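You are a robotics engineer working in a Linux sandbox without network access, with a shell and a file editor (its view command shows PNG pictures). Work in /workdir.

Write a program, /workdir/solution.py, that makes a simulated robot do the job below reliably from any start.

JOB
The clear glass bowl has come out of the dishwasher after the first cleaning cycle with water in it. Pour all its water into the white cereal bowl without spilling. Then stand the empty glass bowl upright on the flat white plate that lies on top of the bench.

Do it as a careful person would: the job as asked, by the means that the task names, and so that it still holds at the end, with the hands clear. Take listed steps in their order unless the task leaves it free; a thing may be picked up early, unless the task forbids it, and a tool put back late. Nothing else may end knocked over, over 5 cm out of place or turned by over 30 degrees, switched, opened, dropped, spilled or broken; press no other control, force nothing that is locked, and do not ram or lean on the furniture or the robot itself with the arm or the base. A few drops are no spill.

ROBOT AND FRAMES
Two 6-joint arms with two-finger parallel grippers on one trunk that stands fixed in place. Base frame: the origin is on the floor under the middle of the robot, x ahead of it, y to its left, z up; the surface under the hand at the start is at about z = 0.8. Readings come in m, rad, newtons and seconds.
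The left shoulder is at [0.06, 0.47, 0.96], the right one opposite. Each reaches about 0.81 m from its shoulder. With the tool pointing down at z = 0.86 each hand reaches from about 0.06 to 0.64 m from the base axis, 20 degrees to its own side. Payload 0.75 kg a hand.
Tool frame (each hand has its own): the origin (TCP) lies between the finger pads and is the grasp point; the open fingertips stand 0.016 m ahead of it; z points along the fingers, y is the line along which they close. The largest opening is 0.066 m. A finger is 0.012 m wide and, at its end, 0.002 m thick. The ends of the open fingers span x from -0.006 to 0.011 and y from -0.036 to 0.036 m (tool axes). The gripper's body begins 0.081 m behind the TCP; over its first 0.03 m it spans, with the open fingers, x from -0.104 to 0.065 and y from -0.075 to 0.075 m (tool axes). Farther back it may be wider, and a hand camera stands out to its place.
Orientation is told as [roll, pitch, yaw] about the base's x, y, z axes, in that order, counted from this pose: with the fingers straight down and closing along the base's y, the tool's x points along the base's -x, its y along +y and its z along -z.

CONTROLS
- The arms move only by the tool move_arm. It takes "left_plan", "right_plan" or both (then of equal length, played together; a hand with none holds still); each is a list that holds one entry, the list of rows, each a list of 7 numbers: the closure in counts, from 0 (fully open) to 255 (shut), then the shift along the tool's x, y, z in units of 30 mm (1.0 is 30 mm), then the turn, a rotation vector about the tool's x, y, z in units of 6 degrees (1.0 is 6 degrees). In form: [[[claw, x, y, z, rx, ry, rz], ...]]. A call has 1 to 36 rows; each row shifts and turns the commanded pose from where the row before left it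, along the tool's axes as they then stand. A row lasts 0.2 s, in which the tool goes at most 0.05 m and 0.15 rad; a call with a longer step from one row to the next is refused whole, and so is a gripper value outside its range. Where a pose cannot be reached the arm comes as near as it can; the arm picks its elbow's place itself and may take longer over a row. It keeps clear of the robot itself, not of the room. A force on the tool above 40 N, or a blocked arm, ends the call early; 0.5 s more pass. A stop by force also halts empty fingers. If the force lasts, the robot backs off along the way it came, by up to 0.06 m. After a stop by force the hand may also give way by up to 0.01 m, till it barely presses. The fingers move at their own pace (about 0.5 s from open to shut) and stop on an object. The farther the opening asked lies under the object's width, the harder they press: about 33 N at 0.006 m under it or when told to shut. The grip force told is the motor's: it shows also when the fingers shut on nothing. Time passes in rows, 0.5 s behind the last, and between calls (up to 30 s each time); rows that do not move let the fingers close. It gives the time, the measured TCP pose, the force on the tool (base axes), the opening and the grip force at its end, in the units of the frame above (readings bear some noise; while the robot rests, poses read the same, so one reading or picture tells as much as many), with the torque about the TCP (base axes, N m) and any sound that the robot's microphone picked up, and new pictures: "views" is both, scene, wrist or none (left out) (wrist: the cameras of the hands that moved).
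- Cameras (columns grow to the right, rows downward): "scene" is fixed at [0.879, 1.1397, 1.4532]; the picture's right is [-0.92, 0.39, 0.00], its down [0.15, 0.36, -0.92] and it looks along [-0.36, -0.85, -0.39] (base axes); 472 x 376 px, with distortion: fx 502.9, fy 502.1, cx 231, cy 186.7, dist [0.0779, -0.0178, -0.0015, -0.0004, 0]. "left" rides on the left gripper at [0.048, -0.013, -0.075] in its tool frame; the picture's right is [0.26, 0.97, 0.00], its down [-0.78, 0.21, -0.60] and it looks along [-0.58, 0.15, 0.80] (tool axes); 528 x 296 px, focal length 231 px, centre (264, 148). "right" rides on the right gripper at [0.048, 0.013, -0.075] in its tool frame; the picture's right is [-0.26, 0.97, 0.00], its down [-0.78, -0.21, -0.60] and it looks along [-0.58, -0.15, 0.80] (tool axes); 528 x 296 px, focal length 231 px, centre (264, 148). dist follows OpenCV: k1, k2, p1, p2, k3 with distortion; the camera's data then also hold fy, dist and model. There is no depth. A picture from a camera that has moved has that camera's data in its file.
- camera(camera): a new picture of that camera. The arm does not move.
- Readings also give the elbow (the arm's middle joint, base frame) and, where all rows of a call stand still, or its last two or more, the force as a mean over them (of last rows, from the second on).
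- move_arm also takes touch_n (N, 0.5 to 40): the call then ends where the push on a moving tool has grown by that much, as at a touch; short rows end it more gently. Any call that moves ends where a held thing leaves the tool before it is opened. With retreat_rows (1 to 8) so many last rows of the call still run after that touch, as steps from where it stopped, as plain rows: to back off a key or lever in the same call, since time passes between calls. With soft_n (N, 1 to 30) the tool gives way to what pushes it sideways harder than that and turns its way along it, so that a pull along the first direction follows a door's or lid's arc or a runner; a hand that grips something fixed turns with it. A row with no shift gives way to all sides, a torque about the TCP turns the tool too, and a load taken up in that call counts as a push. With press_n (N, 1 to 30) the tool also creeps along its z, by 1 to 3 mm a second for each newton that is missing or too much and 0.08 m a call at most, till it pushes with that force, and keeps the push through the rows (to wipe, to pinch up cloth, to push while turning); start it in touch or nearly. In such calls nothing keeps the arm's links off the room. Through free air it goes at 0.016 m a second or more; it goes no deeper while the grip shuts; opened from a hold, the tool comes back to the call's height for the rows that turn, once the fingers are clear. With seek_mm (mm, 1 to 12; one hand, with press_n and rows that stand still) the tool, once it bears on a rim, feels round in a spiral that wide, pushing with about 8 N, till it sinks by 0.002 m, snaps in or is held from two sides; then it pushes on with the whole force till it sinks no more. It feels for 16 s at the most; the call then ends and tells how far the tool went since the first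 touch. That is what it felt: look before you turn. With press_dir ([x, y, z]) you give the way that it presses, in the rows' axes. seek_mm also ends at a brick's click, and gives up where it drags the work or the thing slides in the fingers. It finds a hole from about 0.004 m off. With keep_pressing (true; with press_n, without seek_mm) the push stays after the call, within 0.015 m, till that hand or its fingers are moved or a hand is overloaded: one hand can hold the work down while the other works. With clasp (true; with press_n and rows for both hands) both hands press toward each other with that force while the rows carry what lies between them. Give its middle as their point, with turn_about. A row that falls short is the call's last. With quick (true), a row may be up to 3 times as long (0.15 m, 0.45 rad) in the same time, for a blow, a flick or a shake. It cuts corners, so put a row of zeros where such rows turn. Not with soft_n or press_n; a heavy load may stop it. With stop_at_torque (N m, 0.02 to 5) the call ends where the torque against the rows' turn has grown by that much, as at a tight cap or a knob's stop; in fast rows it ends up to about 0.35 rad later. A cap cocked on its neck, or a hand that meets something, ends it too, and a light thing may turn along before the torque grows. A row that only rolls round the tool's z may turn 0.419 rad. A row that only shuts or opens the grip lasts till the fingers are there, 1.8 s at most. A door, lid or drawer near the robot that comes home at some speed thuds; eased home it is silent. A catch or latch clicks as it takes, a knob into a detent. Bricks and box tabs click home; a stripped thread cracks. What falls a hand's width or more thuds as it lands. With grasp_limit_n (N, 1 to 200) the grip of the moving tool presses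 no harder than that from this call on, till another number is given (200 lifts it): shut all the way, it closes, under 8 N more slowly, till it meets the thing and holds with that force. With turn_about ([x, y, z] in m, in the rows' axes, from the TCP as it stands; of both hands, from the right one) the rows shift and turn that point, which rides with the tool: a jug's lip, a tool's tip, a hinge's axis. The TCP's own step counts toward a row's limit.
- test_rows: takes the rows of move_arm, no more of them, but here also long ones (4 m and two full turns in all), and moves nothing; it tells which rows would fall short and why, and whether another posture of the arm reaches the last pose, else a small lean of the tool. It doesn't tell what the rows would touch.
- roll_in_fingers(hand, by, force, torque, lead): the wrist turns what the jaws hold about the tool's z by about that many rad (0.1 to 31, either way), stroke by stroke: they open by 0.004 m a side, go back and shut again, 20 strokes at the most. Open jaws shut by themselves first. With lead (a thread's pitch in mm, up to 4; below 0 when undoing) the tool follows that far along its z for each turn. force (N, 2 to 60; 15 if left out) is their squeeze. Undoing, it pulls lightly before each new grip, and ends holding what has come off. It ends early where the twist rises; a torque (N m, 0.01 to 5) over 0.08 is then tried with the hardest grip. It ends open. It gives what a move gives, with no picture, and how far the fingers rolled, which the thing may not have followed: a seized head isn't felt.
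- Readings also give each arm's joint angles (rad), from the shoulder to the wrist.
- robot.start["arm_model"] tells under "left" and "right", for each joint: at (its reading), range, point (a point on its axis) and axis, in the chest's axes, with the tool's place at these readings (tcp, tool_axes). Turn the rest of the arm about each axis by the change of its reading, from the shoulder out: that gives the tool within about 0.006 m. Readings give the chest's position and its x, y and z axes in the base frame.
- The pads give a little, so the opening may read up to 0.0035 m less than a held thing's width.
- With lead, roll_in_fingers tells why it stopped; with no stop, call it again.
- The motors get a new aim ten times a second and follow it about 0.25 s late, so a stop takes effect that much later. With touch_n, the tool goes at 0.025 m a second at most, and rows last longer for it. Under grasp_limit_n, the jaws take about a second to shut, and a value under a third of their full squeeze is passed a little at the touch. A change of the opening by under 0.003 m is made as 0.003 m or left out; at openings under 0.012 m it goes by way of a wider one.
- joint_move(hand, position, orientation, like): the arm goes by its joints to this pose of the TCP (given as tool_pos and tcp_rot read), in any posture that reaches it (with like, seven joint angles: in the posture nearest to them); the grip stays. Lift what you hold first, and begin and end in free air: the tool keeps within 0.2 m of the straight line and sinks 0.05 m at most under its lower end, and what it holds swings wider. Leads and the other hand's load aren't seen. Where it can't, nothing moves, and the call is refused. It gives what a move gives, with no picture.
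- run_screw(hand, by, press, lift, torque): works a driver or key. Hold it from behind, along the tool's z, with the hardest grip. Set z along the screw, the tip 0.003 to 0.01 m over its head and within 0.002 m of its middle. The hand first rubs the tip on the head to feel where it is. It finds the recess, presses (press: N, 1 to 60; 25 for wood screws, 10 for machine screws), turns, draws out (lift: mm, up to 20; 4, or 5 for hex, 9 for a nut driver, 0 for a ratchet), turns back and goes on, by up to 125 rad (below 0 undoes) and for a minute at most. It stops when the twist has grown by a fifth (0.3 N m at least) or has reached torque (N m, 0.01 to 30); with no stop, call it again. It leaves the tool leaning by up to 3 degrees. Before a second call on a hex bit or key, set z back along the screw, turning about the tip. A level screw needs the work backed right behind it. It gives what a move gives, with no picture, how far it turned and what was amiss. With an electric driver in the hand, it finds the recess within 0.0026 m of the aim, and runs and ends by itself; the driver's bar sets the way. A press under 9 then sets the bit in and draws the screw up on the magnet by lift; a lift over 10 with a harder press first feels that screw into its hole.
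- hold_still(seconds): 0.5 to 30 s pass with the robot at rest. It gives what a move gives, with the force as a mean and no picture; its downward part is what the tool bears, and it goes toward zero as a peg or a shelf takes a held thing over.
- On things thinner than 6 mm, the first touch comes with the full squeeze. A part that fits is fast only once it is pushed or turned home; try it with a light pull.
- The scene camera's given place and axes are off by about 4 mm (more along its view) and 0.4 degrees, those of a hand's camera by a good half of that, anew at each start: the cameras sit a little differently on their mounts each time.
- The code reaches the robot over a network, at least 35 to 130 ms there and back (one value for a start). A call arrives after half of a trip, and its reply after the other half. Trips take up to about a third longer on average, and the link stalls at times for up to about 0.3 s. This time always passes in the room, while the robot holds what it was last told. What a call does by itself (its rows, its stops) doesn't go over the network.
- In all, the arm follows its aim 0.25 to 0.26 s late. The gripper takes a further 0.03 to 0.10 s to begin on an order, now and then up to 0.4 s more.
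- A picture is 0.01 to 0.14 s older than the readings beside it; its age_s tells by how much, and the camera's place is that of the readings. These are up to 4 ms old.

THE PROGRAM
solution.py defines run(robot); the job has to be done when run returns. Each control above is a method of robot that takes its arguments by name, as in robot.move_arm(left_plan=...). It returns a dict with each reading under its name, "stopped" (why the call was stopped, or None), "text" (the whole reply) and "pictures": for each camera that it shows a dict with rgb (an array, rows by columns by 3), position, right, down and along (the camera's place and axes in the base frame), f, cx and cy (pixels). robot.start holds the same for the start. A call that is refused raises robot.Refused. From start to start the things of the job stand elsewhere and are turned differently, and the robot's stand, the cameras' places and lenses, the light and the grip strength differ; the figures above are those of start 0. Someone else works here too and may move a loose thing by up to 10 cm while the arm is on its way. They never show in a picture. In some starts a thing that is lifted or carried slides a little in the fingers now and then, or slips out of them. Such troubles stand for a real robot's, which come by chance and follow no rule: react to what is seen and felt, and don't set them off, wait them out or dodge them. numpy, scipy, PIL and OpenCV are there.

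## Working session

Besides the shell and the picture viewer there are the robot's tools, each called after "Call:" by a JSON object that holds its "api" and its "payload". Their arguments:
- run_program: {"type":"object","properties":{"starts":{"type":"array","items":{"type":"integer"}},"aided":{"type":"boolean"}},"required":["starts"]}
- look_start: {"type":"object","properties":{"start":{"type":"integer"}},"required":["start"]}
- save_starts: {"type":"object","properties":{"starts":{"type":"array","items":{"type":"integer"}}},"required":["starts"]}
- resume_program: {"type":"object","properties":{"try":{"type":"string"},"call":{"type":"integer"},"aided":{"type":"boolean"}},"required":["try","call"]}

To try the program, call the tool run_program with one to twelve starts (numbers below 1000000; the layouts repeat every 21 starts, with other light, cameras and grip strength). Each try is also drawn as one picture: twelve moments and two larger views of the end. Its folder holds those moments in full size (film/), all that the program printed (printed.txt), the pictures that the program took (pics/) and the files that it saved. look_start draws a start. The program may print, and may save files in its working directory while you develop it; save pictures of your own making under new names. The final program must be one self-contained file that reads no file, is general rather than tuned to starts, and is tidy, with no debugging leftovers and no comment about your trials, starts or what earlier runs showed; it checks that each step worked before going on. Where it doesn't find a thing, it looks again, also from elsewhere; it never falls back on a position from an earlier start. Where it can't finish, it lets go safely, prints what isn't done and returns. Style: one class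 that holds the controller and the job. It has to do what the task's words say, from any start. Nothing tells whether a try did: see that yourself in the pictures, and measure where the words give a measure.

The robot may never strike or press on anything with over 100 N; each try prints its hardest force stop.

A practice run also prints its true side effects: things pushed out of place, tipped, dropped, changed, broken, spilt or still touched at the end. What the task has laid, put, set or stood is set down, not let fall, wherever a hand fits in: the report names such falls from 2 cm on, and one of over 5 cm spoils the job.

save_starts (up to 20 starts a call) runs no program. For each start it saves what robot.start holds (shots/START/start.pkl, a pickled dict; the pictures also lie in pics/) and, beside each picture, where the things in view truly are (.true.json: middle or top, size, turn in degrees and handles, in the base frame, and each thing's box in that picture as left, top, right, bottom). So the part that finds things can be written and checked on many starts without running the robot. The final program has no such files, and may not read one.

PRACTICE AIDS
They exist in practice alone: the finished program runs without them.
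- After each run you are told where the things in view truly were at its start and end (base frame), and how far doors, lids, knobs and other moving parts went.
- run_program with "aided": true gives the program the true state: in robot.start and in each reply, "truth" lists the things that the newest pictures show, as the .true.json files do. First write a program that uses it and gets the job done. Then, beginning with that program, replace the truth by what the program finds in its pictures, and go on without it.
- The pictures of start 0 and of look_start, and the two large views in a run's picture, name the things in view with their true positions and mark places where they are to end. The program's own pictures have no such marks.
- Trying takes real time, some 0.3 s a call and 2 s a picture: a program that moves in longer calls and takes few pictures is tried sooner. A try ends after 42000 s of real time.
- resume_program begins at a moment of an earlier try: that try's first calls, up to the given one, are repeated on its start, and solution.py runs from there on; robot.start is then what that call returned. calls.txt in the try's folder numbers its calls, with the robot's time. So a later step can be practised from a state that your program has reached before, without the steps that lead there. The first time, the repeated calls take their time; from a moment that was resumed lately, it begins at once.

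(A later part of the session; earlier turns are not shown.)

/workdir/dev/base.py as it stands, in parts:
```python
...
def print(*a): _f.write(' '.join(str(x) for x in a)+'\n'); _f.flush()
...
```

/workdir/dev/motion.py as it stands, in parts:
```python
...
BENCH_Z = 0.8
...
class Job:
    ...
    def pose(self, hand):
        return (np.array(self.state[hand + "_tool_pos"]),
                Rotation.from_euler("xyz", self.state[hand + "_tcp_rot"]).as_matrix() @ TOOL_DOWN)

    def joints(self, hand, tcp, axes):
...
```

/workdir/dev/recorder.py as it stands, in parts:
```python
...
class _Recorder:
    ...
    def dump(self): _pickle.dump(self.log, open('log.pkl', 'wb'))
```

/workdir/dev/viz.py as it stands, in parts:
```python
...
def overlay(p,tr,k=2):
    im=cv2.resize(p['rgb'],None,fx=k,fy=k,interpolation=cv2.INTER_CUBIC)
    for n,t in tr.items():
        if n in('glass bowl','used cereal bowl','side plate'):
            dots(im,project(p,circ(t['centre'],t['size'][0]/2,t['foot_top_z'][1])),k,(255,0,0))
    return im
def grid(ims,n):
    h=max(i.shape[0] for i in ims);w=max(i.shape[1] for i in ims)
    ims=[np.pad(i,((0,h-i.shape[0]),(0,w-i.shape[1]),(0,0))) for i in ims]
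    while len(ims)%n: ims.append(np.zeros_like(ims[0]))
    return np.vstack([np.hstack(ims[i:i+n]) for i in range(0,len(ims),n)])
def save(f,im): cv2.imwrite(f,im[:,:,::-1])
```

```bash
cd /workdir && for s in 7 20 11; do echo "== $s"; cat runs/008_start$s/out.txt | grep -v "^   " | cut -c1-260; done; for s in 3 8 9 10 12 13 14 16 18; do echo "== $s"; grep -E "MOVED|NOTE|ABORT" runs/008_start$s/out.txt | cut -c1-200; done; df -h /workdir | tail -1
```

```text
== 7
pour 23.0 [75. 75. -0.]
grasp left 7.0 29.0
GLASS shut left t 19.9 [0.569, 0.076, 0.84] tilt 1 tool [ 2. 62. 24.] w 0.0039 33.4 err [-1. -2.  2.]
GLASS lift left t 21.3 [0.563, 0.084, 0.849] tilt 4 tool [ 3. 62. 25.] w 0.0037 33.3 err [ -6.   4. -30.]
GLASS lift left t 21.3 [0.563, 0.084, 0.849] tilt 4 tool [ 3. 62. 25.] w 0.0037 33.3 err [ -6.   4. -30.]
GLASS stage left t 24.7 [0.4, 0.136, 0.844] tilt 4 tool [ 0. 65. 48.] w 0.0042 32.8 err [ -3.  -1. -19.]
ABORT slid
== 20
grasp right 1.0 33.0
GLASS shut right t 27.5 [0.434, -0.184, 0.84] tilt 0 tool [  8. -61.  21.] w 0.0048 32.6 err [3. 1. 5.]
GLASS lift right t 28.9 [0.425, -0.193, 0.856] tilt 4 tool [  9. -60.  23.] w 0.0046 32.5 err [ -5.  -5. -20.]
put right [0.536 0.02 ] 31.0 30.0
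GLASS carry2 right t 31.9 [0.539, 0.011, 0.878] tilt 4 tool [  6. -60.  19.] w 0.0046 33.3 err [-1. -3. -8.]
GLASS lower right t 34.1 [0.541, 0.015, 0.841] tilt 2 tool [  7. -60.  18.] w 0.0048 32.8 err [2. 1. 8.]
GLASS away right t 37.4 [0.541, 0.016, 0.84] tilt 0 tool [  3. -67. 106.] w 0.0376 0.0 err [  2.   0. -24.]
pour 32.0 [21. 51. -0.]
grasp left -21.0 24.0
GLASS shut left t 57.0 [0.543, 0.014, 0.843] tilt 5 tool [-1. 63. 15.] w 0.0048 32.9 err [ 0.  3. -6.]
GLASS lift left t 58.4 [0.539, 0.02, 0.85] tilt 3 tool [-1. 63. 15.] w 0.0048 32.9 err [ -5.   9. -41.]
GLASS lift left t 58.4 [0.539, 0.02, 0.85] tilt 3 tool [-1. 63. 15.] w 0.0048 32.9 err [ -5.   9. -41.]
  NOTE 28 move_arm:stage ['left hand out of reach, approached as far as the arm can: row 6 (row 6: joint 2 at its end (1 is at the shoulder); short by 0.023 m and 0.035 rad)']
GLASS stage left t 60.3 [0.505, -0.068, 0.885] tilt 5 tool [-2. 62. 15.] w 0.0048 32.7 err [352.  -8. -42.]
  NOTE 29 move_arm:tilt ['left hand out of reach, approached as far as the arm can: row 1 (row 1: the arm is stretched; short by 0.004 m and 0.017 rad)']
GLASS tilt left t 61.0 [0.505, -0.067, 0.882] tilt 5 tool [-2. 63. 15.] w 0.0048 33.2 err [ 245.  -12. -132.]
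  NOTE 30 move_arm:pour ['left hand out of reach, approached as far as the arm can: row 1 (row 1: the arm is stretched; short by 0.009 m and 0.07 rad)']
GLASS pour left t 61.8 [0.502, -0.065, 0.873] tilt 4 tool [-2. 63. 15.] w 0.0048 33.0 err [ 133.  -80. -186.]
  NOTE 31 move_arm:back ['the left wrist leant on something, up to 8 N', 'stops so far: 1, the hardest at 40 N', 'stopped in row 14 (left hand): the force on the tool passed its limit at 40 N (the readings are from after the stop); the commanded pose is now th
GLASS back left t 65.2 [0.528, -0.081, 0.913] tilt 57 tool [-1. 61. 14.] w 0.0048 32.6 err [0. 0. 0.]
put left [ 0.516 -0.04 ] -48.0 32.0
  NOTE 32 move_arm:carry2 ['left hand out of reach, approached as far as the arm can: row 17 (row 17: the arm is stretched; short by 0.012 m and 0.035 rad)', 'stops so far: 1, the hardest at 40 N']
GLASS carry2 left t 69.2 [0.23, -0.123, 0.92] tilt 5 tool [-2. 59. 15.] w 0.0048 32.7 err [-305. -127.   30.]
MOVED cereal [0.316 0.045] [0.353 0.094] carry2 69.2
  NOTE 33 move_arm:lower ['stops so far: 1, the hardest at 40 N']
GLASS lower left t 71.4 [0.231, -0.128, 0.86] tilt 4 tool [-2. 59. 14.] w 0.0048 33.2 err [-304. -132.   24.]
  NOTE 34 move_arm:open ['stops so far: 1, the hardest at 40 N']
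  NOTE 35 move_arm:away ['left hand out of reach, approached as far as the arm can: row 5 (row 5: the arm is stretched; short by 0.015 m and 0.0 rad)', 'stops so far: 1, the hardest at 40 N']
GLASS away left t 74.1 [0.236, -0.128, 0.845] tilt 10 tool [ -1.  48. 102.] w 0.0378 0.1 err [-295. -155.  -19.]
  NOTE 36 move_arm:after ['stops so far: 1, the hardest at 40 N']
  NOTE 37 move_arm:park ['left hand out of reach, approached as far as the arm can: row 14 (row 14: the arm is stretched; short by 0.011 m and 0.07 rad)', 'stops so far: 1, the hardest at 40 N']
  NOTE 38 move_arm:look_plate ['stops so far: 1, the hardest at 40 N']
grasp right 3.0 40.0
  NOTE 39 move_arm:near ['stops so far: 1, the hardest at 40 N']
  NOTE 40 move_arm:pre ['stops so far: 1, the hardest at 40 N']
  NOTE 41 move_arm:down ['stops so far: 1, the hardest at 40 N']
  NOTE 42 move_arm:down ["right hand out of reach, approached as far as the arm can: row 5 (row 5: the arm would meet the robot's body; short by 0.011 m and 0.0 rad)", 'stops so far: 1, the hardest at 40 N']
  NOTE 43 move_arm:down ["right hand out of reach, approached as far as the arm can: row 1 (row 1: the arm would meet the robot's body; short by 0.024 m and 0.0 rad)", 'stops so far: 1, the hardest at 40 N']
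  NOTE 44 move_arm:down ["right hand out of reach, approached as far as the arm can: row 1 (row 1: the arm would meet the robot's body; short by 0.024 m and 0.0 rad)", 'stops so far: 1, the hardest at 40 N']
  NOTE 45 move_arm:down ["right hand out of reach, approached as far as the arm can: row 1 (row 1: the arm would meet the robot's body; short by 0.023 m and 0.0 rad)", 'stops so far: 1, the hardest at 40 N']
  NOTE 46 move_arm:shut ['stops so far: 1, the hardest at 40 N']
GLASS shut right t 93.5 [0.234, -0.141, 0.853] tilt 2 tool [ 11. -61.  30.] w 0.0055 33.0 err [-31.  -2.  87.]
  NOTE 47 move_arm:lift ['stops so far: 1, the hardest at 40 N']
GLASS lift right t 94.9 [0.231, -0.148, 0.882] tilt 0 tool [ 13. -60.  29.] w 0.0055 32.5 err [-33.  -8.  70.]
GLASS lift right t 94.9 [0.231, -0.148, 0.882] tilt 0 tool [ 13. -60.  29.] w 0.0055 32.5 err [-33.  -8.  70.]
put right [ 0.462 -0.384] -48.0 43.0
  NOTE 48 move_arm:carry2 ['stops so far: 1, the hardest at 40 N']
GLASS carry2 right t 99.2 [0.421, -0.394, 0.974] tilt 2 tool [ 10. -59.  32.] w 0.0055 33.3 err [-36.  -1.  85.]
  NOTE 49 move_arm:lower ['stops so far: 1, the hardest at 40 N']
GLASS lower right t 101.6 [0.423, -0.395, 0.918] tilt 2 tool [ 11. -59.  32.] w 0.0055 32.7 err [-33.  -1.  89.]
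  NOTE 50 move_arm:open ['stops so far: 1, the hardest at 40 N']
  NOTE 51 move_arm:away ['stops so far: 1, the hardest at 40 N']
GLASS away right t 104.9 [0.435, -0.394, 0.846] tilt 0 tool [ -4. -36. 208.] w 0.0374 0.1 err [-30.  -0.  75.]
  NOTE 52 move_arm:after ['stops so far: 1, the hardest at 40 N']
  NOTE 53 move_arm:park ['stops so far: 1, the hardest at 40 N']
END {'name': 'glass bowl', 'centre': [0.435, -0.394, 0.846], 'size': [0.16, 0.156, 0.079], 'yaw': -103.0, 'tilt': 0, 'foot_top_z': [0.806, 0.886]} [0.462, -0.384, 0.81]
== 11
grasp right 20.0 -14.0
GLASS shut right t 25.3 [0.583, 0.001, 0.842] tilt 4 tool [  1. -63.  18.] w 0.0046 33.0 err [-2.  1. -0.]
GLASS lift right t 26.6 [0.58, -0.002, 0.862] tilt 2 tool [  0. -63.  18.] w 0.0046 33.0 err [ -5.  -2. -23.]
put right [ 0.489 -0.02 ] 16.0 46.0
  NOTE 15 move_arm:carry2 ['stops so far: 1, the hardest at 40 N', 'stopped in row 3 (right hand): the force on the tool passed its limit at 40 N (the readings are from after the stop); the commanded pose is now the measured one']
GLASS carry2 right t 27.7 [0.569, -0.011, 0.842] tilt 2 tool [  3. -63.  16.] w 0.0046 33.2 err [0. 0. 0.]
  NOTE 16 move_arm:lower ['stops so far: 1, the hardest at 40 N']
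GLASS lower right t 30.7 [0.505, -0.024, 0.844] tilt 8 tool [  2. -62.  16.] w 0.0046 33.3 err [14. -2.  6.]
  NOTE 17 move_arm:open ['stops so far: 1, the hardest at 40 N']
  NOTE 18 move_arm:away ['stops so far: 1, the hardest at 40 N']
GLASS away right t 34.1 [0.505, -0.018, 0.84] tilt 0 tool [ -3. -75. 120.] w 0.0376 0.0 err [  3.  -2. -16.]
  NOTE 19 move_arm:after ['stops so far: 1, the hardest at 40 N']
  NOTE 20 move_arm:park ['stops so far: 1, the hardest at 40 N']
pour 26.0 [47. 77. -0.]
grasp left -25.0 24.0
  NOTE 21 move_arm:near ['stops so far: 1, the hardest at 40 N']
  NOTE 22 move_arm:pre ['stops so far: 1, the hardest at 40 N']
  NOTE 23 move_arm:down ['stops so far: 1, the hardest at 40 N']
  NOTE 24 move_arm:down ['stops so far: 1, the hardest at 40 N']
  NOTE 25 move_arm:down ['stops so far: 1, the hardest at 40 N']
  NOTE 26 move_arm:shut ['stops so far: 1, the hardest at 40 N']
GLASS shut left t 53.3 [0.507, -0.021, 0.842] tilt 3 tool [-1. 63. 17.] w 0.0046 33.0 err [-2. -1. -8.]
  NOTE 27 move_arm:lift ['stops so far: 1, the hardest at 40 N']
GLASS lift left t 54.7 [0.504, -0.017, 0.851] tilt 3 tool [-1. 63. 17.] w 0.0046 33.2 err [ -6.   3. -40.]
GLASS lift left t 54.7 [0.504, -0.017, 0.851] tilt 3 tool [-1. 63. 17.] w 0.0046 33.2 err [ -6.   3. -40.]
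  NOTE 28 move_arm:stage ['stops so far: 1, the hardest at 40 N']
GLASS stage left t 58.5 [0.362, 0.061, 0.872] tilt 3 tool [ 4. 56. 21.] w 0.0046 32.9 err [ -1.  -0. -11.]
  NOTE 29 move_arm:tilt ['stops so far: 1, the hardest at 40 N']
GLASS tilt left t 61.1 [0.438, 0.105, 0.93] tilt 43 tool [ 4. 58. 22.] w 0.0046 33.2 err [  3.  -3. -34.]
  NOTE 30 move_arm:pour ['stops so far: 1, the hardest at 40 N']
GLASS pour left t 65.1 [0.481, 0.169, 0.964] tilt 95 tool [ 6. 62. 19.] w 0.0042 33.2 err [  5.  -2. -26.]
  NOTE 31 move_arm:back ['stops so far: 1, the hardest at 40 N']
GLASS back left t 70.7 [0.362, 0.061, 0.879] tilt 2 tool [ 7. 56. 19.] w 0.0044 33.2 err [ 2. -3. -6.]
put left [ 0.509 -0.02 ] -17.0 33.0
  NOTE 32 move_arm:carry2 ['stops so far: 1, the hardest at 40 N']
GLASS carry2 left t 73.9 [0.508, -0.018, 0.877] tilt 4 tool [ 2. 62. 17.] w 0.0044 33.1 err [ -3.   0. -12.]
  NOTE 33 move_arm:lower ['stops so far: 1, the hardest at 40 N']
GLASS lower left t 76.1 [0.513, -0.023, 0.843] tilt 6 tool [ 3. 62. 16.] w 0.0044 33.0 err [ 2. -6.  7.]
  NOTE 34 move_arm:open ['stops so far: 1, the hardest at 40 N']
  NOTE 35 move_arm:away ['stops so far: 1, the hardest at 40 N']
GLASS away left t 79.5 [0.516, -0.024, 0.84] tilt 0 tool [ -5.  74. 101.] w 0.0374 0.1 err [  4.   0. -31.]
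  NOTE 36 move_arm:after ['stops so far: 1, the hardest at 40 N']
  NOTE 37 move_arm:park ['stops so far: 1, the hardest at 40 N']
  NOTE 38 move_arm:look_plate ['stops so far: 1, the hardest at 40 N']
grasp right -1.0 30.0
  NOTE 39 move_arm:near ['stops so far: 1, the hardest at 40 N']
  NOTE 40 move_arm:pre ['stops so far: 1, the hardest at 40 N']
  NOTE 41 move_arm:down ['stops so far: 1, the hardest at 40 N']
  NOTE 42 move_arm:down ['stops so far: 1, the hardest at 40 N']
  NOTE 43 move_arm:down ['stops so far: 1, the hardest at 40 N']
  NOTE 44 move_arm:down ['stops so far: 1, the hardest at 40 N']
  NOTE 45 move_arm:down ['stops so far: 1, the hardest at 40 N']
  NOTE 46 move_arm:shut ['stops so far: 1, the hardest at 40 N']
GLASS shut right t 98.8 [0.512, -0.028, 0.843] tilt 5 tool [  1. -60.  12.] w 0.0044 33.2 err [ 3. -1. -3.]
  NOTE 47 move_arm:lift ['stops so far: 1, the hardest at 40 N']
GLASS lift right t 100.2 [0.509, -0.032, 0.859] tilt 3 tool [  1. -61.  12.] w 0.0044 33.2 err [ -1.  -5. -30.]
GLASS lift right t 100.2 [0.509, -0.032, 0.859] tilt 3 tool [  1. -61.  12.] w 0.0044 33.2 err [ -1.  -5. -30.]
put right [ 0.527 -0.243] -42.0 46.0
  NOTE 48 move_arm:carry2 ['stops so far: 1, the hardest at 40 N']
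GLASS carry2 right t 103.2 [0.522, -0.243, 0.888] tilt 3 tool [  2. -60.  12.] w 0.0044 32.8 err [ -2.   0. -19.]
  NOTE 49 move_arm:lower ['stops so far: 1, the hardest at 40 N']
GLASS lower right t 105.6 [0.525, -0.24, 0.851] tilt 4 tool [  2. -59.  12.] w 0.0044 32.8 err [2. 3. 4.]
  NOTE 50 move_arm:open ['stops so far: 1, the hardest at 40 N']
  NOTE 51 move_arm:away ['stops so far: 1, the hardest at 40 N']
GLASS away right t 109.0 [0.528, -0.24, 0.846] tilt 0 tool [ -7. -56. 117.] w 0.0376 0.1 err [  1.  -3. -16.]
  NOTE 52 move_arm:after ['stops so far: 1, the hardest at 40 N']
  NOTE 53 move_arm:park ['stops so far: 1, the hardest at 40 N']
END {'name': 'glass bowl', 'centre': [0.528, -0.24, 0.846], 'size': [0.16, 0.156, 0.079], 'yaw': -128.0, 'tilt': 0, 'foot_top_z': [0.806, 0.886]} [0.527, -0.243, 0.81]
== 3
== 8
== 9
MOVED glass [ 0.43  -0.027] [ 0.467 -0.031] 58.1
MOVED glass [ 0.467 -0.031] [ 0.497 -0.035] 60.9
== 10
== 12
== 13
== 14
MOVED glass [0.415 0.061] [0.496 0.046] 57.9
MOVED glass [0.496 0.046] [0.512 0.044] 61.4
MOVED plate [ 0.533 -0.148] [ 0.533 -0.156] carry2 73.8
== 16
== 18
MOVED glass [ 0.421 -0.051] [ 0.472 -0.044] 58.3
MOVED glass [ 0.472 -0.044] [ 0.515 -0.039] 61.2
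/dev/vda        252G  2.1G   80G   3% /
```

View /workdir/runs/008_start20/film.png

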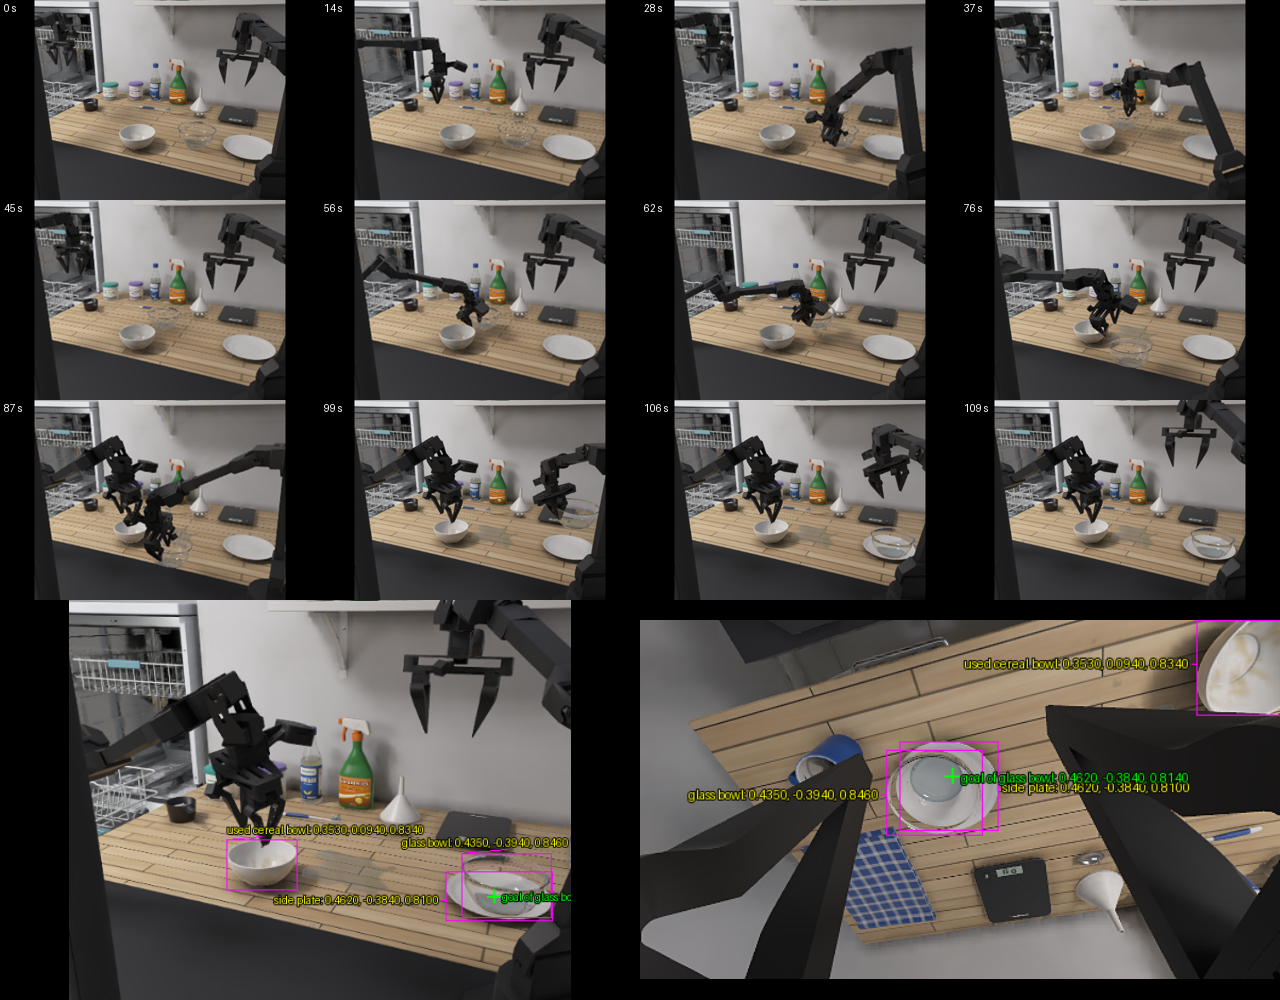

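```bash
cd /workdir/dev && cat > logs.py <<'E'
import pickle, glob, numpy as np
NAMES={'glass':'glass bowl','cereal':'used cereal bowl','plate':'side plate'}
def runs(pat='00[78]_start*'): return sorted(glob.glob('/workdir/runs/'+pat),key=lambda p:int(p.split('start')[-1]))
def load(d):
    log=pickle.load(open(d+'/log.pkl','rb')); tr={}; out=[]
    for name,k,o in log:
        for t in o.get('truth') or []: tr[t['name']]=t
        out.append((name.split(':')[-1],k,o,dict(tr)))
    return out
E
python -c "
from logs import *
from viz import *
L=load('/workdir/runs/008_start20')
m=L[0][2]['arm_model']['left']
print(np.degrees(m['range']).round(), m['at'])
print(L[28][2]['text'][:1500])
print([ (i,t,list(o.get('pictures',{}))) for i,(t,k,o,tr) in enumerate(load('/workdir/runs/008_start9'))])
ims=[]
for s in (9,13,18):
    L=load(f'/workdir/runs/008_start{s}')
    for t,k,o,tr in L:
        if t=='scan':
            for c,p in o['pictures'].items(): ims.append(overlay(p,tr,1))
save('o.png',grid(ims,3))
"
```

```text
[[-175.  175.]
 [-104.   70.]
 [   0.    0.]
 [   2.  178.]
 [-175.  175.]
 [-105.  126.]
 [-175.  175.]] [0.00175, -0.05463, 0.0, 1.45875, -0.00192, 1.74899, 0.00175]
time_s: 60.3
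left_tool_pos: [0.4439, -0.0498, 0.8775]
left_tcp_rot: [0.349, 0.012, -1.827]
left_ft_force: [0.9, -0.5, 0.6]
left_ft_torque: [-0.26, 0.19, -0.06]
left_gripper_width: 0.0048
left_grasp_force: 32.7
left_joint angles: [1.009, 1.152, 0.0, 0.291, -0.248, 1.449, -0.82]
left_elbow: [0.219, 0.2172, 1.0269]
left hand out of reach, approached as far as the arm can: row 6 (row 6: joint 2 at its end (1 is at the shoulder); short by 0.023 m and 0.035 rad)
right_tool_pos: [0.271, -0.2986, 1.1158]
right_tcp_rot: [-0.014, 0.002, 0.002]
right_ft_force: [4.6, 3.6, 2.7]
right_ft_torque: [-0.01, -0.04, 0.04]
right_gripper_width: 0.0658
right_grasp_force: 0.0
right_joint angles: [0.689, -0.267, 0.0, 1.67, -0.009, 1.751, 0.684]
right_elbow: [0.043, -0.484, 1.2651]
left joints allow a turn about the tool's z of: [2.094, -3.84]
chest position: [0.0, 0.0001, 0.9601]
chest axes: [[1.0, 0.0, -0.0001], [0.0, 1.0, 0.0], [0.0001, 0.0, 1.0]]
[(0, 'start', ['scene', 'right', 'left']), (1, 'scan', ['right']), (2, 'scan', ['left']), (3, 'scan', ['left']), (4, 'scan', ['right']), (5, 'park', []), (6, 'look_cereal', ['left']), (7, 'near', ['left']), (8, 'pre', ['left']), (9, 'down', []), (10, 'down', []), (11, 'down', []), (12, 'shut', ['left']), (13, 'lift', ['left']), (14, 'stage', ['scene', 'left']), (15, 'tilt', ['scene', 'left']), (16, 'pour', ['scene', 'left']), (17, 'back', ['left']), (18, 'carry2', ['scene', 'left']), (19, 'lower', []), (20, 'open', []), (21, 'away', []), (22, 'after', ['scene', 'left']), (23, 'park', []), (24, 'look_plate', ['right']), (25, 'near', ['right']), (26, 'pre', ['right']), (27, 'near', ['right']), (28, 'pre', ['right']), (29, 'near', ['right']), (30, 'pre', ['right']), (31, 'down', []), (32, 'down', []), (33, 'down', []), (34, 'shut', ['right']), (35, 'lift', ['right']),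 (36, 'carry2', ['scene', 'right']), (37, 'lower', []), (38, 'open', []), (39, 'away', []), (40, 'after', ['scene', 'right']), (41, 'park', ['scene'])]
```

View /workdir/dev/o.png

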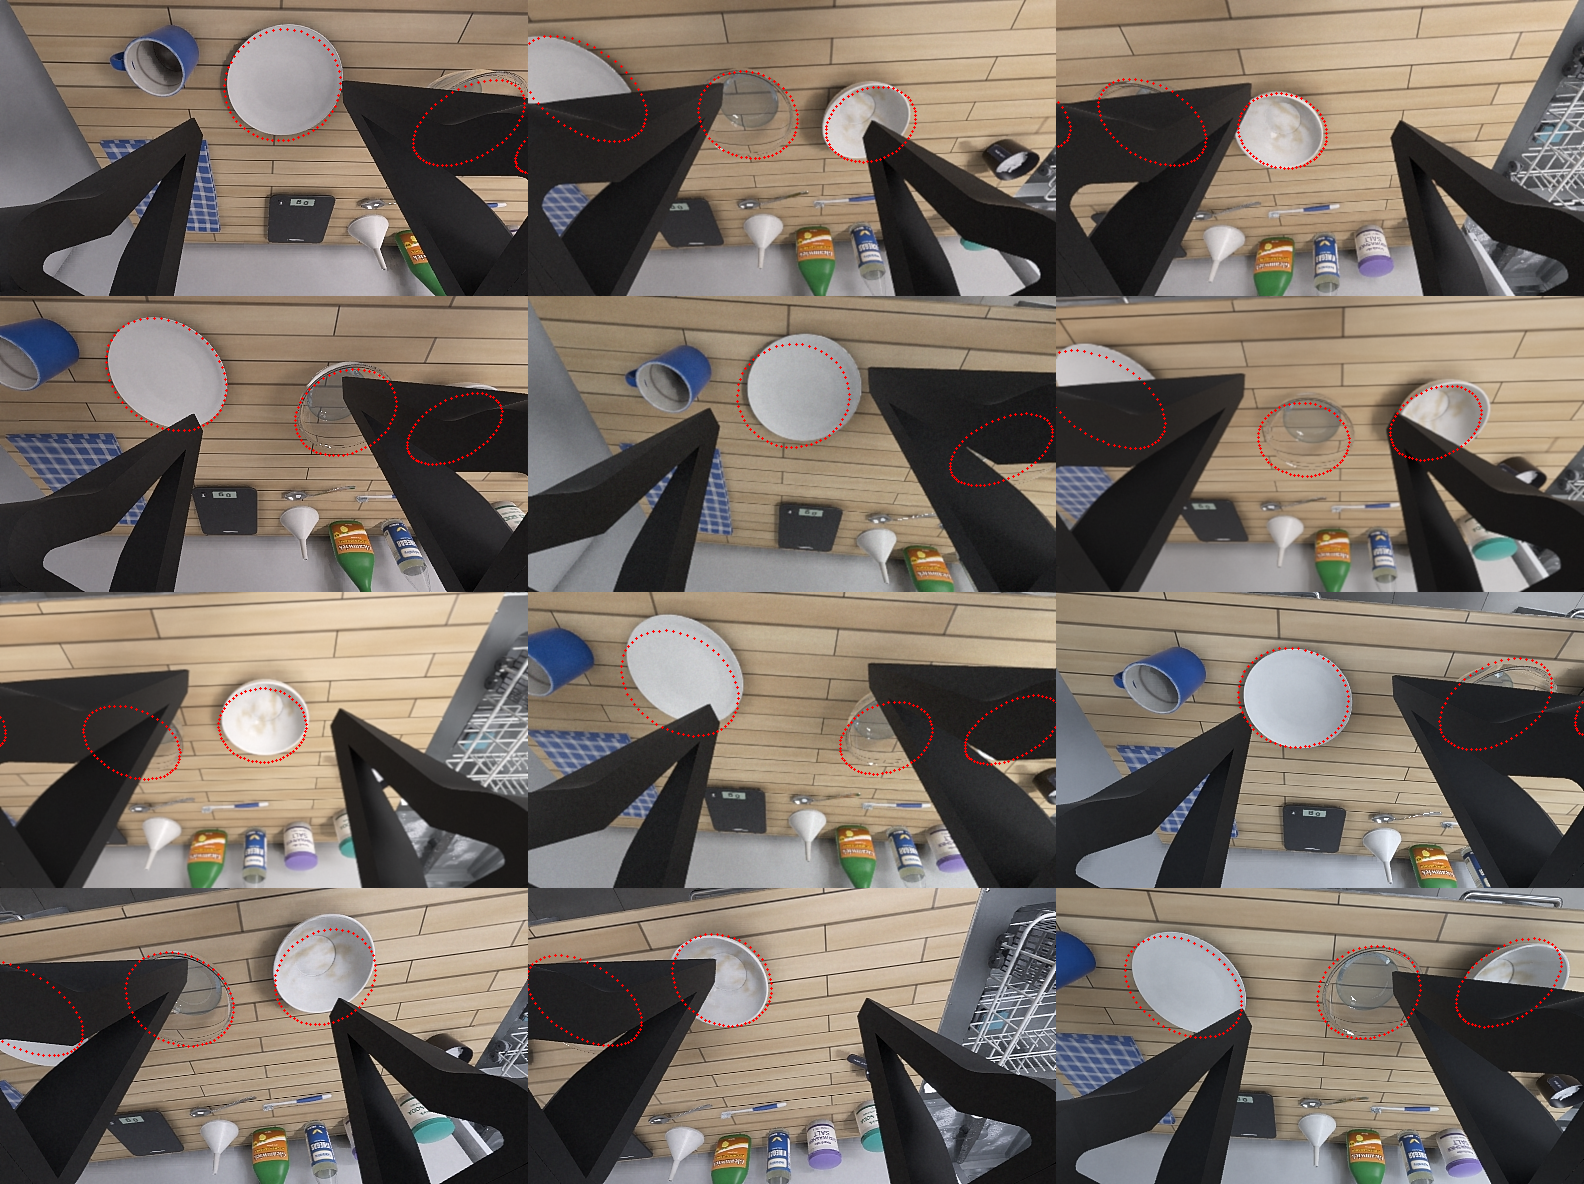

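```bash
cd /workdir/dev && python -c "
from logs import *
from viz import *
from motion import *
import types
L=load('/workdir/runs/008_start20')
j=Job(types.SimpleNamespace(start=L[0][2])); j.state=L[28][2]
print(j.joints('left',*j.pose('left')))
ims=[]
for s in (3,13,18):
    L=load(f'/workdir/runs/008_start{s}'); seen=set()
    for t,k,o,tr in L:
        if t in('near','pre'):
            for c,p in o['pictures'].items():
                if (t,c) not in seen: ims.append(overlay(p,tr,1) if s==18 else p['rgb']); seen.add((t,c))
save('o.png',grid(ims,4))
"
```

```text
(array([-1.00963652,  1.35241206,  0.08790161,  0.24634356,  1.45314901,
        0.82108031]), np.float64(0.6054148546184))
```

View /workdir/dev/o.png

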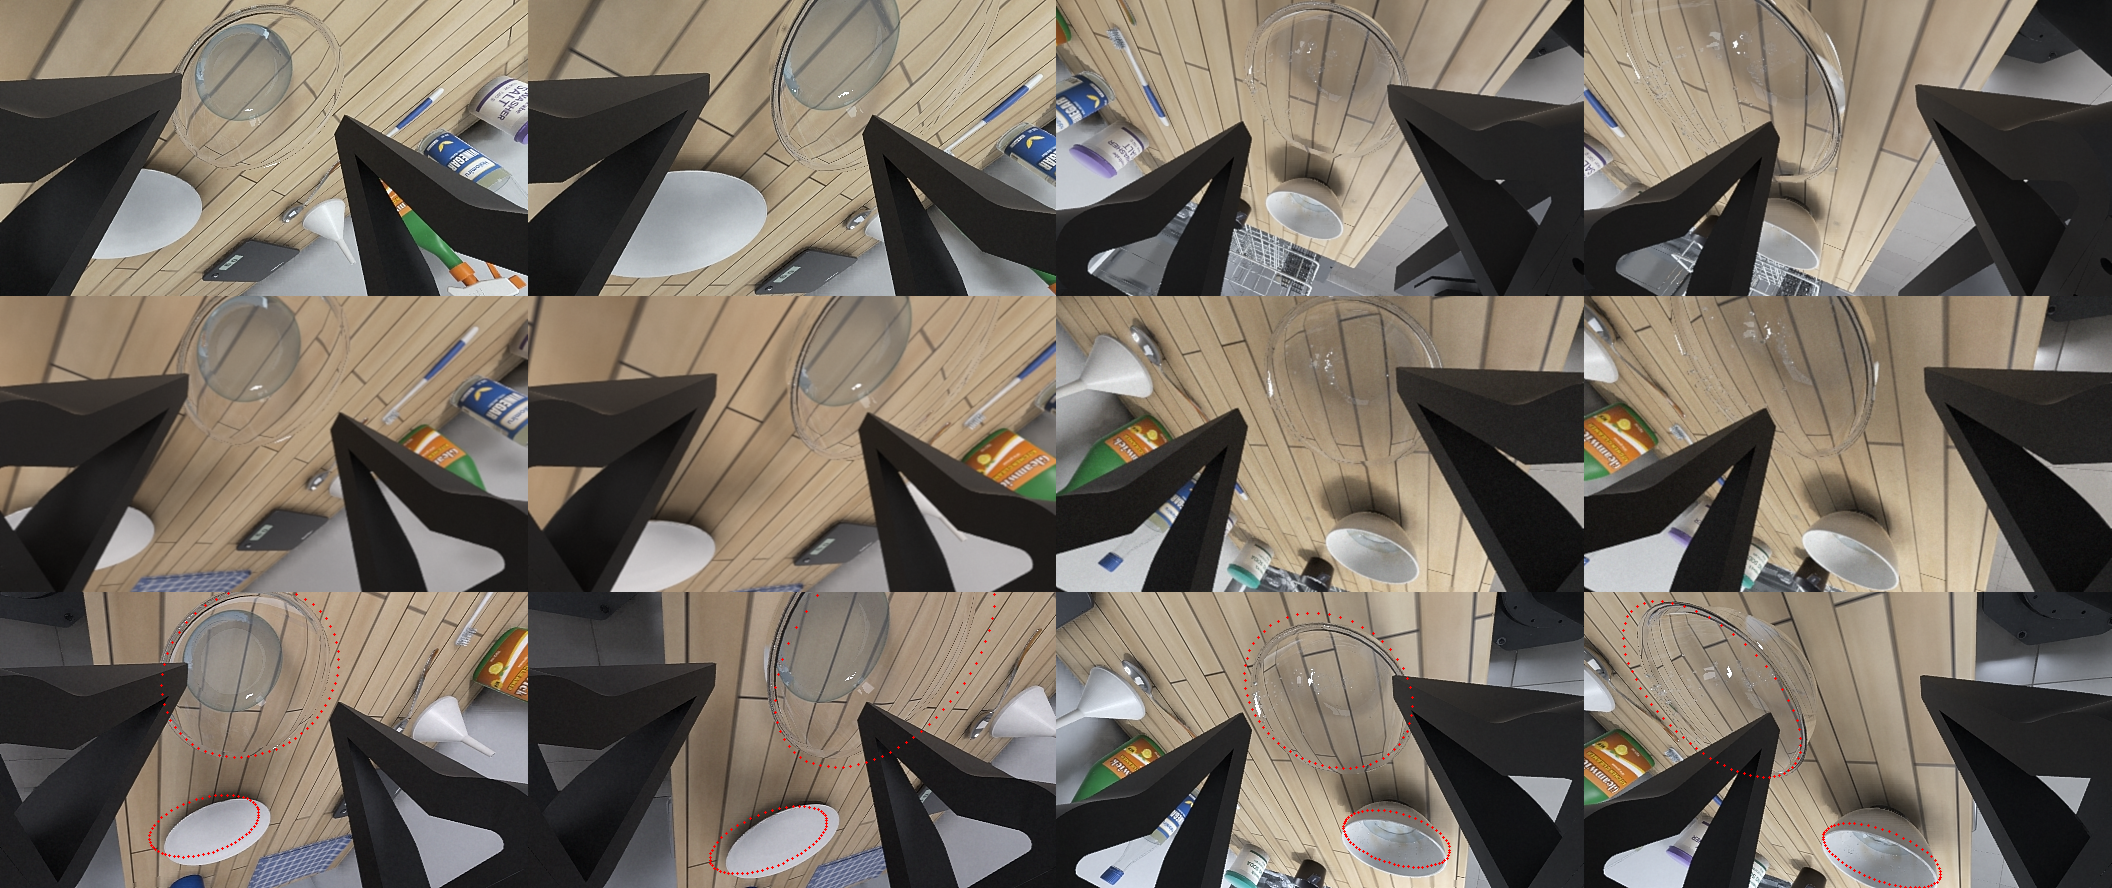

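```bash
cd /workdir/dev && cat > see.py <<'E'
import cv2, numpy as np
from motion import *
def project(shot, points):
    offset = points - shot["position"]
    depth = np.maximum(offset @ shot["along"], 1e-3)
    x, y = offset @ shot["right"] / depth, offset @ shot["down"] / depth
    if "dist" in shot:
        k1, k2, p1, p2, k3 = shot["dist"]
        r = np.minimum(x * x + y * y, 2.0)
        gain = 1 + k1 * r + k2 * r * r + k3 * r ** 3
        x, y = x * gain + 2 * p1 * x * y + p2 * (r + 2 * x * x), y * gain + p1 * (r + 2 * y * y) + 2 * p2 * x * y
    return np.stack([shot["f"] * x + shot["cx"] - 0.5, shot.get("fy", shot["f"]) * y + shot["cy"] - 0.5], -1)
def sample(layer, pixels):
    pixels = np.clip(pixels, -9, 9999).astype(np.float32)
    flat = pixels.reshape(-1, pixels.shape[-2], 2)
    parts = [cv2.remap(layer, flat[i:i + 30000], None, cv2.INTER_LINEAR) for i in range(0, len(flat), 30000)]
    return np.concatenate(parts).reshape(pixels.shape[:-1] + layer.shape[2:])
def ring(radius, height, count):
    a = np.linspace(0, 2 * np.pi, count, endpoint=False)
    return np.stack([radius * np.cos(a), radius * np.sin(a), np.full(count, height)], -1)
def study(shot, eps=0.012, s1=0.7, s2=1.2):
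    rgb = shot["rgb"].astype(np.float32) + 4
    soft = cv2.GaussianBlur(rgb, (0, 0), 1.0)
    light = soft.mean(2)
    warmth = np.log(soft[..., 0] / soft[..., 2])
    x, y = np.meshgrid(np.arange(0.28, 0.66, 0.01), np.arange(-0.45, 0.45, 0.01))
    bench = sample(np.dstack([light, warmth]), project(shot, np.stack([x, y, np.full_like(x, BENCH_Z)], -1))).reshape(-1, 2)
    bench = bench[bench[:, 0] > 0.55 * np.percentile(bench[bench[:, 0] > 0, 0], 90)]
    wood_light, wood_warmth = np.median(bench[bench[:, 1] > np.percentile(bench[:, 1], 90) - 0.25], axis=0)
    dark = cv2.morphologyEx((light < 0.45 * wood_light).astype(np.uint8), cv2.MORPH_OPEN, np.ones((7, 7)))
    seen = 1 - cv2.dilate(dark, np.ones((7, 7))).astype(np.float32)
    pale = np.clip((wood_warmth - warmth - 0.1) / 0.2, 0, 1)
    white = pale * np.clip((light / wood_light - 0.7) / 0.25, 0, 1)
    g = cv2.GaussianBlur(np.log(rgb.mean(2)), (0, 0), s1)
    gx, gy = cv2.Sobel(g, cv2.CV_32F, 1, 0) / 8, cv2.Sobel(g, cv2.CV_32F, 0, 1) / 8
    t = cv2.GaussianBlur(np.dstack([gx * gx - gy * gy, 2 * gx * gy, gx * gx + gy * gy]), (0, 0), s2)
    lines = t[..., :2] / (t[..., 2:] + eps ** 2)
    return dict(shot, seen=seen, white=white, pale=pale, lines=lines, light=light / wood_light, warm=warmth - wood_warmth, wood=(wood_light, wood_warmth))
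def rim_score(view, feet, radius=0.078, height=0.078, count=72, axes=np.eye(3)):
    px = project(view, feet[:, None] + ring(radius, height, count) @ axes.T)
    along = np.roll(px, 1, 1) - np.roll(px, -1, 1)
    twice = 2 * np.arctan2(along[..., 0], -along[..., 1])
    l = sample(view["lines"], px); seen = sample(view["seen"], px)
    return ((l[..., 0] * np.cos(twice) + l[..., 1] * np.sin(twice)) * seen).mean(1), seen.mean(1)
def lattice(centre, spans, step):
    axes = [c + np.arange(-round(s / step), round(s / step) + 1) * step for c, s in zip(centre, spans)]
    return np.stack(np.meshgrid(*axes, indexing='ij'), -1).reshape(-1, len(centre))
E
cat > cache.py <<'E'
from logs import *
import pickle
D=[]
for d in runs():
    s=int(d.split('start')[-1]); L=load(d)
    for i,(t,k,o,tr) in enumerate(L):
        if s==20 and i>27: break
        for c,p in o.get('pictures',{}).items():
            D.append(dict(s=s,i=i,tag=t,cam=c,shot=p,state={k:v for k,v in o.items() if k not in('pictures','truth','text')},tr={k:tr[n] for k,n in NAMES.items() if n in tr},full=not any(x[0]=='pour' for x in L[:i+1])))
pickle.dump(D,open('cache.pkl','wb')); print(len(D))
E
python cache.py; cat > p1.py <<'E'
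from see import *
import pickle, viz
D=pickle.load(open('cache.pkl','rb'))
ims=[]
for d in D:
    if d['s'] in (13,5) and d['tag'] in('near','after') and d['cam']!='scene':
        v=study(d['shot']); l=v['lines']; m=np.linalg.norm(l,axis=2); a=np.arctan2(l[...,1],l[...,0])
        hsv=np.dstack([(a/np.pi*90+90),np.full_like(a,255),m*255*v['seen']]).astype(np.uint8)
        ims+=[d['shot']['rgb'],cv2.cvtColor(hsv,cv2.COLOR_HSV2RGB),(np.dstack([v['white'],v['pale'],1-v['seen']])*255).astype(np.uint8)]
viz.save('o.png',viz.grid(ims[:15],3))
E
python p1.py
```

```text
584
```

View /workdir/dev/o.png

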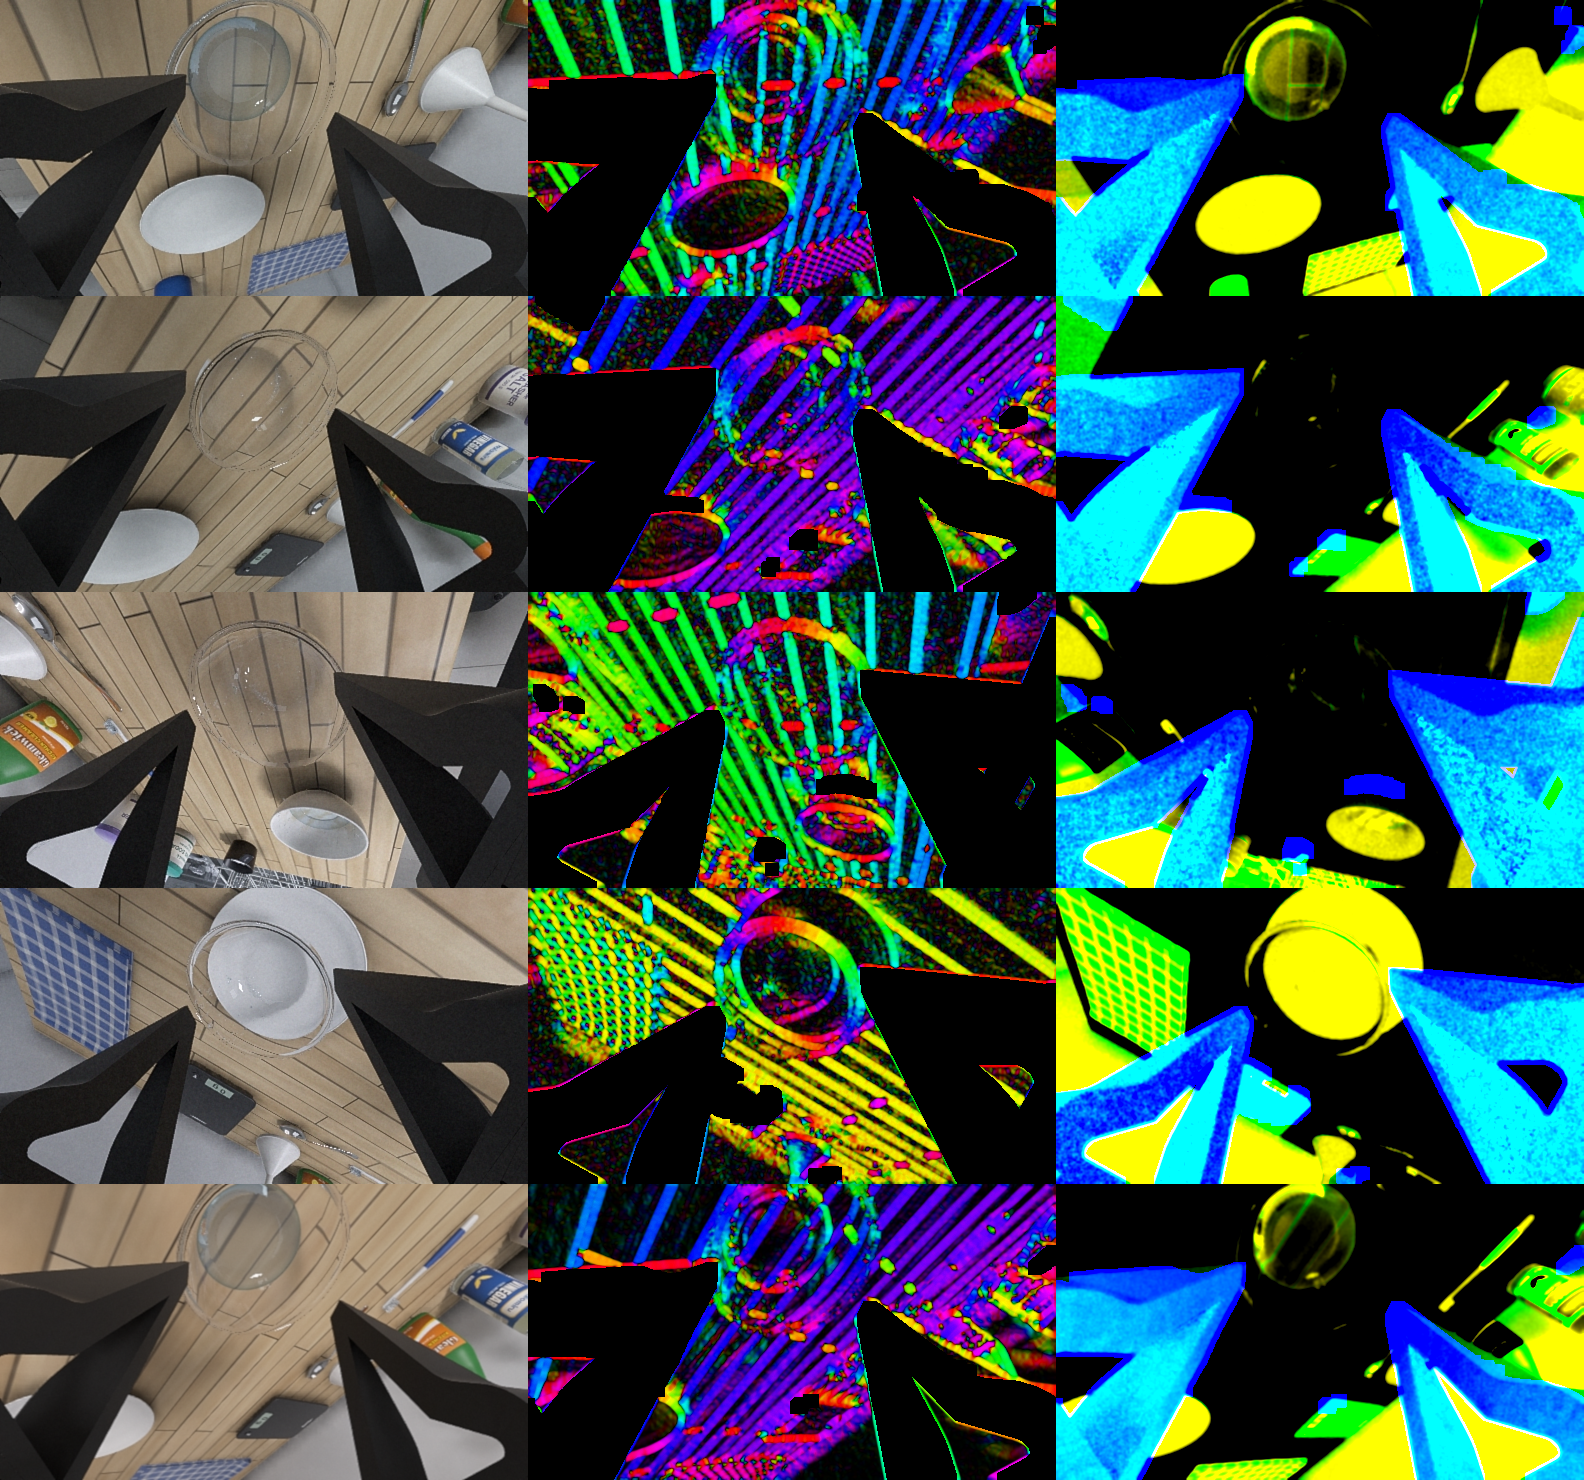

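```bash
cd /workdir/dev && cat > p2.py <<'E'
from see import *
import pickle, viz, sys
np.set_printoptions(precision=2,suppress=True,linewidth=200)
D=pickle.load(open('cache.pkl','rb'))
def ev(tag,verbose=False,**kw):
    R=[]
    for d in D:
        if d['tag']==tag and d['cam']!='scene':
            v=study(d['shot'],**kw); t=d['tr']['glass']; T=np.array([*t['centre'][:2],t['foot_top_z'][0]])
            F=lattice(T,(.12,.12,0),.004); F=np.concatenate([F+[0,0,z] for z in(-.012,0,.012)])
            s,vis=rim_score(v,F); b=F[s.argmax()]
            other=s[np.linalg.norm(F[:,:2]-b[:2],axis=1)>.035].max()
            F=lattice(b,(.008,.008,.016),.002); s,vis=rim_score(v,F); b=F[s.argmax()]
            R.append([d['s'],d['i'],d['full'],*((b-T)*1000),s.max(),other,vis[s.argmax()]])
    R=np.array(R)
    if verbose: print(R)
    ratio=R[:,6]/R[:,7]
    print(tag,kw,'n',len(R),'rms',np.sqrt((R[:,3:6]**2).mean(0)),'max',abs(R[:,3:6]).max(0),'score',np.percentile(R[:,6],[0,10,50]),'other',np.percentile(R[:,7],[50,100]),'ratio',np.percentile(ratio,[0,10,50]))
if __name__=='__main__':
    for tag in('near','pre','after'): ev(tag)
    for kw in [dict(eps=.006),dict(eps=.025),dict(s1=.4),dict(s2=.7),dict(s2=2)]: ev('near',**kw)
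E
time python p2.py
```

```text
near {} n 43 rms [17.17 32.51 12.77] max [ 80. 128.  28.] score [0.36 0.48 0.59] other [0.31 0.53] ratio [1.11 1.24 1.77]
pre {} n 43 rms [33.29 31.08 16.05] max [124. 126.  28.] score [0.35 0.43 0.48] other [0.35 0.43] ratio [1.06 1.12 1.38]
after {} n 34 rms [12.63 31.62 17.3 ] max [ 58. 128.  28.] score [0.51 0.56 0.69] other [0.5  0.65] ratio [1.18 1.22 1.48]
near {'eps': 0.006} n 43 rms [17.24 32.54 13.17] max [ 80. 128.  28.] score [0.42 0.52 0.62] other [0.35 0.56] ratio [1.08 1.32 1.76]
near {'eps': 0.025} n 43 rms [20.45 37.65 12.99] max [ 80. 128.  28.] score [0.29 0.41 0.5 ] other [0.27 0.46] ratio [1.09 1.31 1.71]
near {'s1': 0.4} n 43 rms [16.86 26.01 12.9 ] max [ 80. 116.  22.] score [0.38 0.5  0.59] other [0.32 0.52] ratio [1.07 1.3  1.84]
near {'s2': 0.7} n 43 rms [16.67 32.69 11.87] max [ 80. 128.  24.] score [0.35 0.5  0.58] other [0.3  0.51] ratio [1.09 1.35 1.86]
near {'s2': 2} n 43 rms [11.75 19.63 13.48] max [ 58. 112.  28.] score [0.34 0.45 0.57] other [0.34 0.51] ratio [1.07 1.15 1.64]
real	0m26.833s
user	0m25.798s
sys	0m2.873s
```

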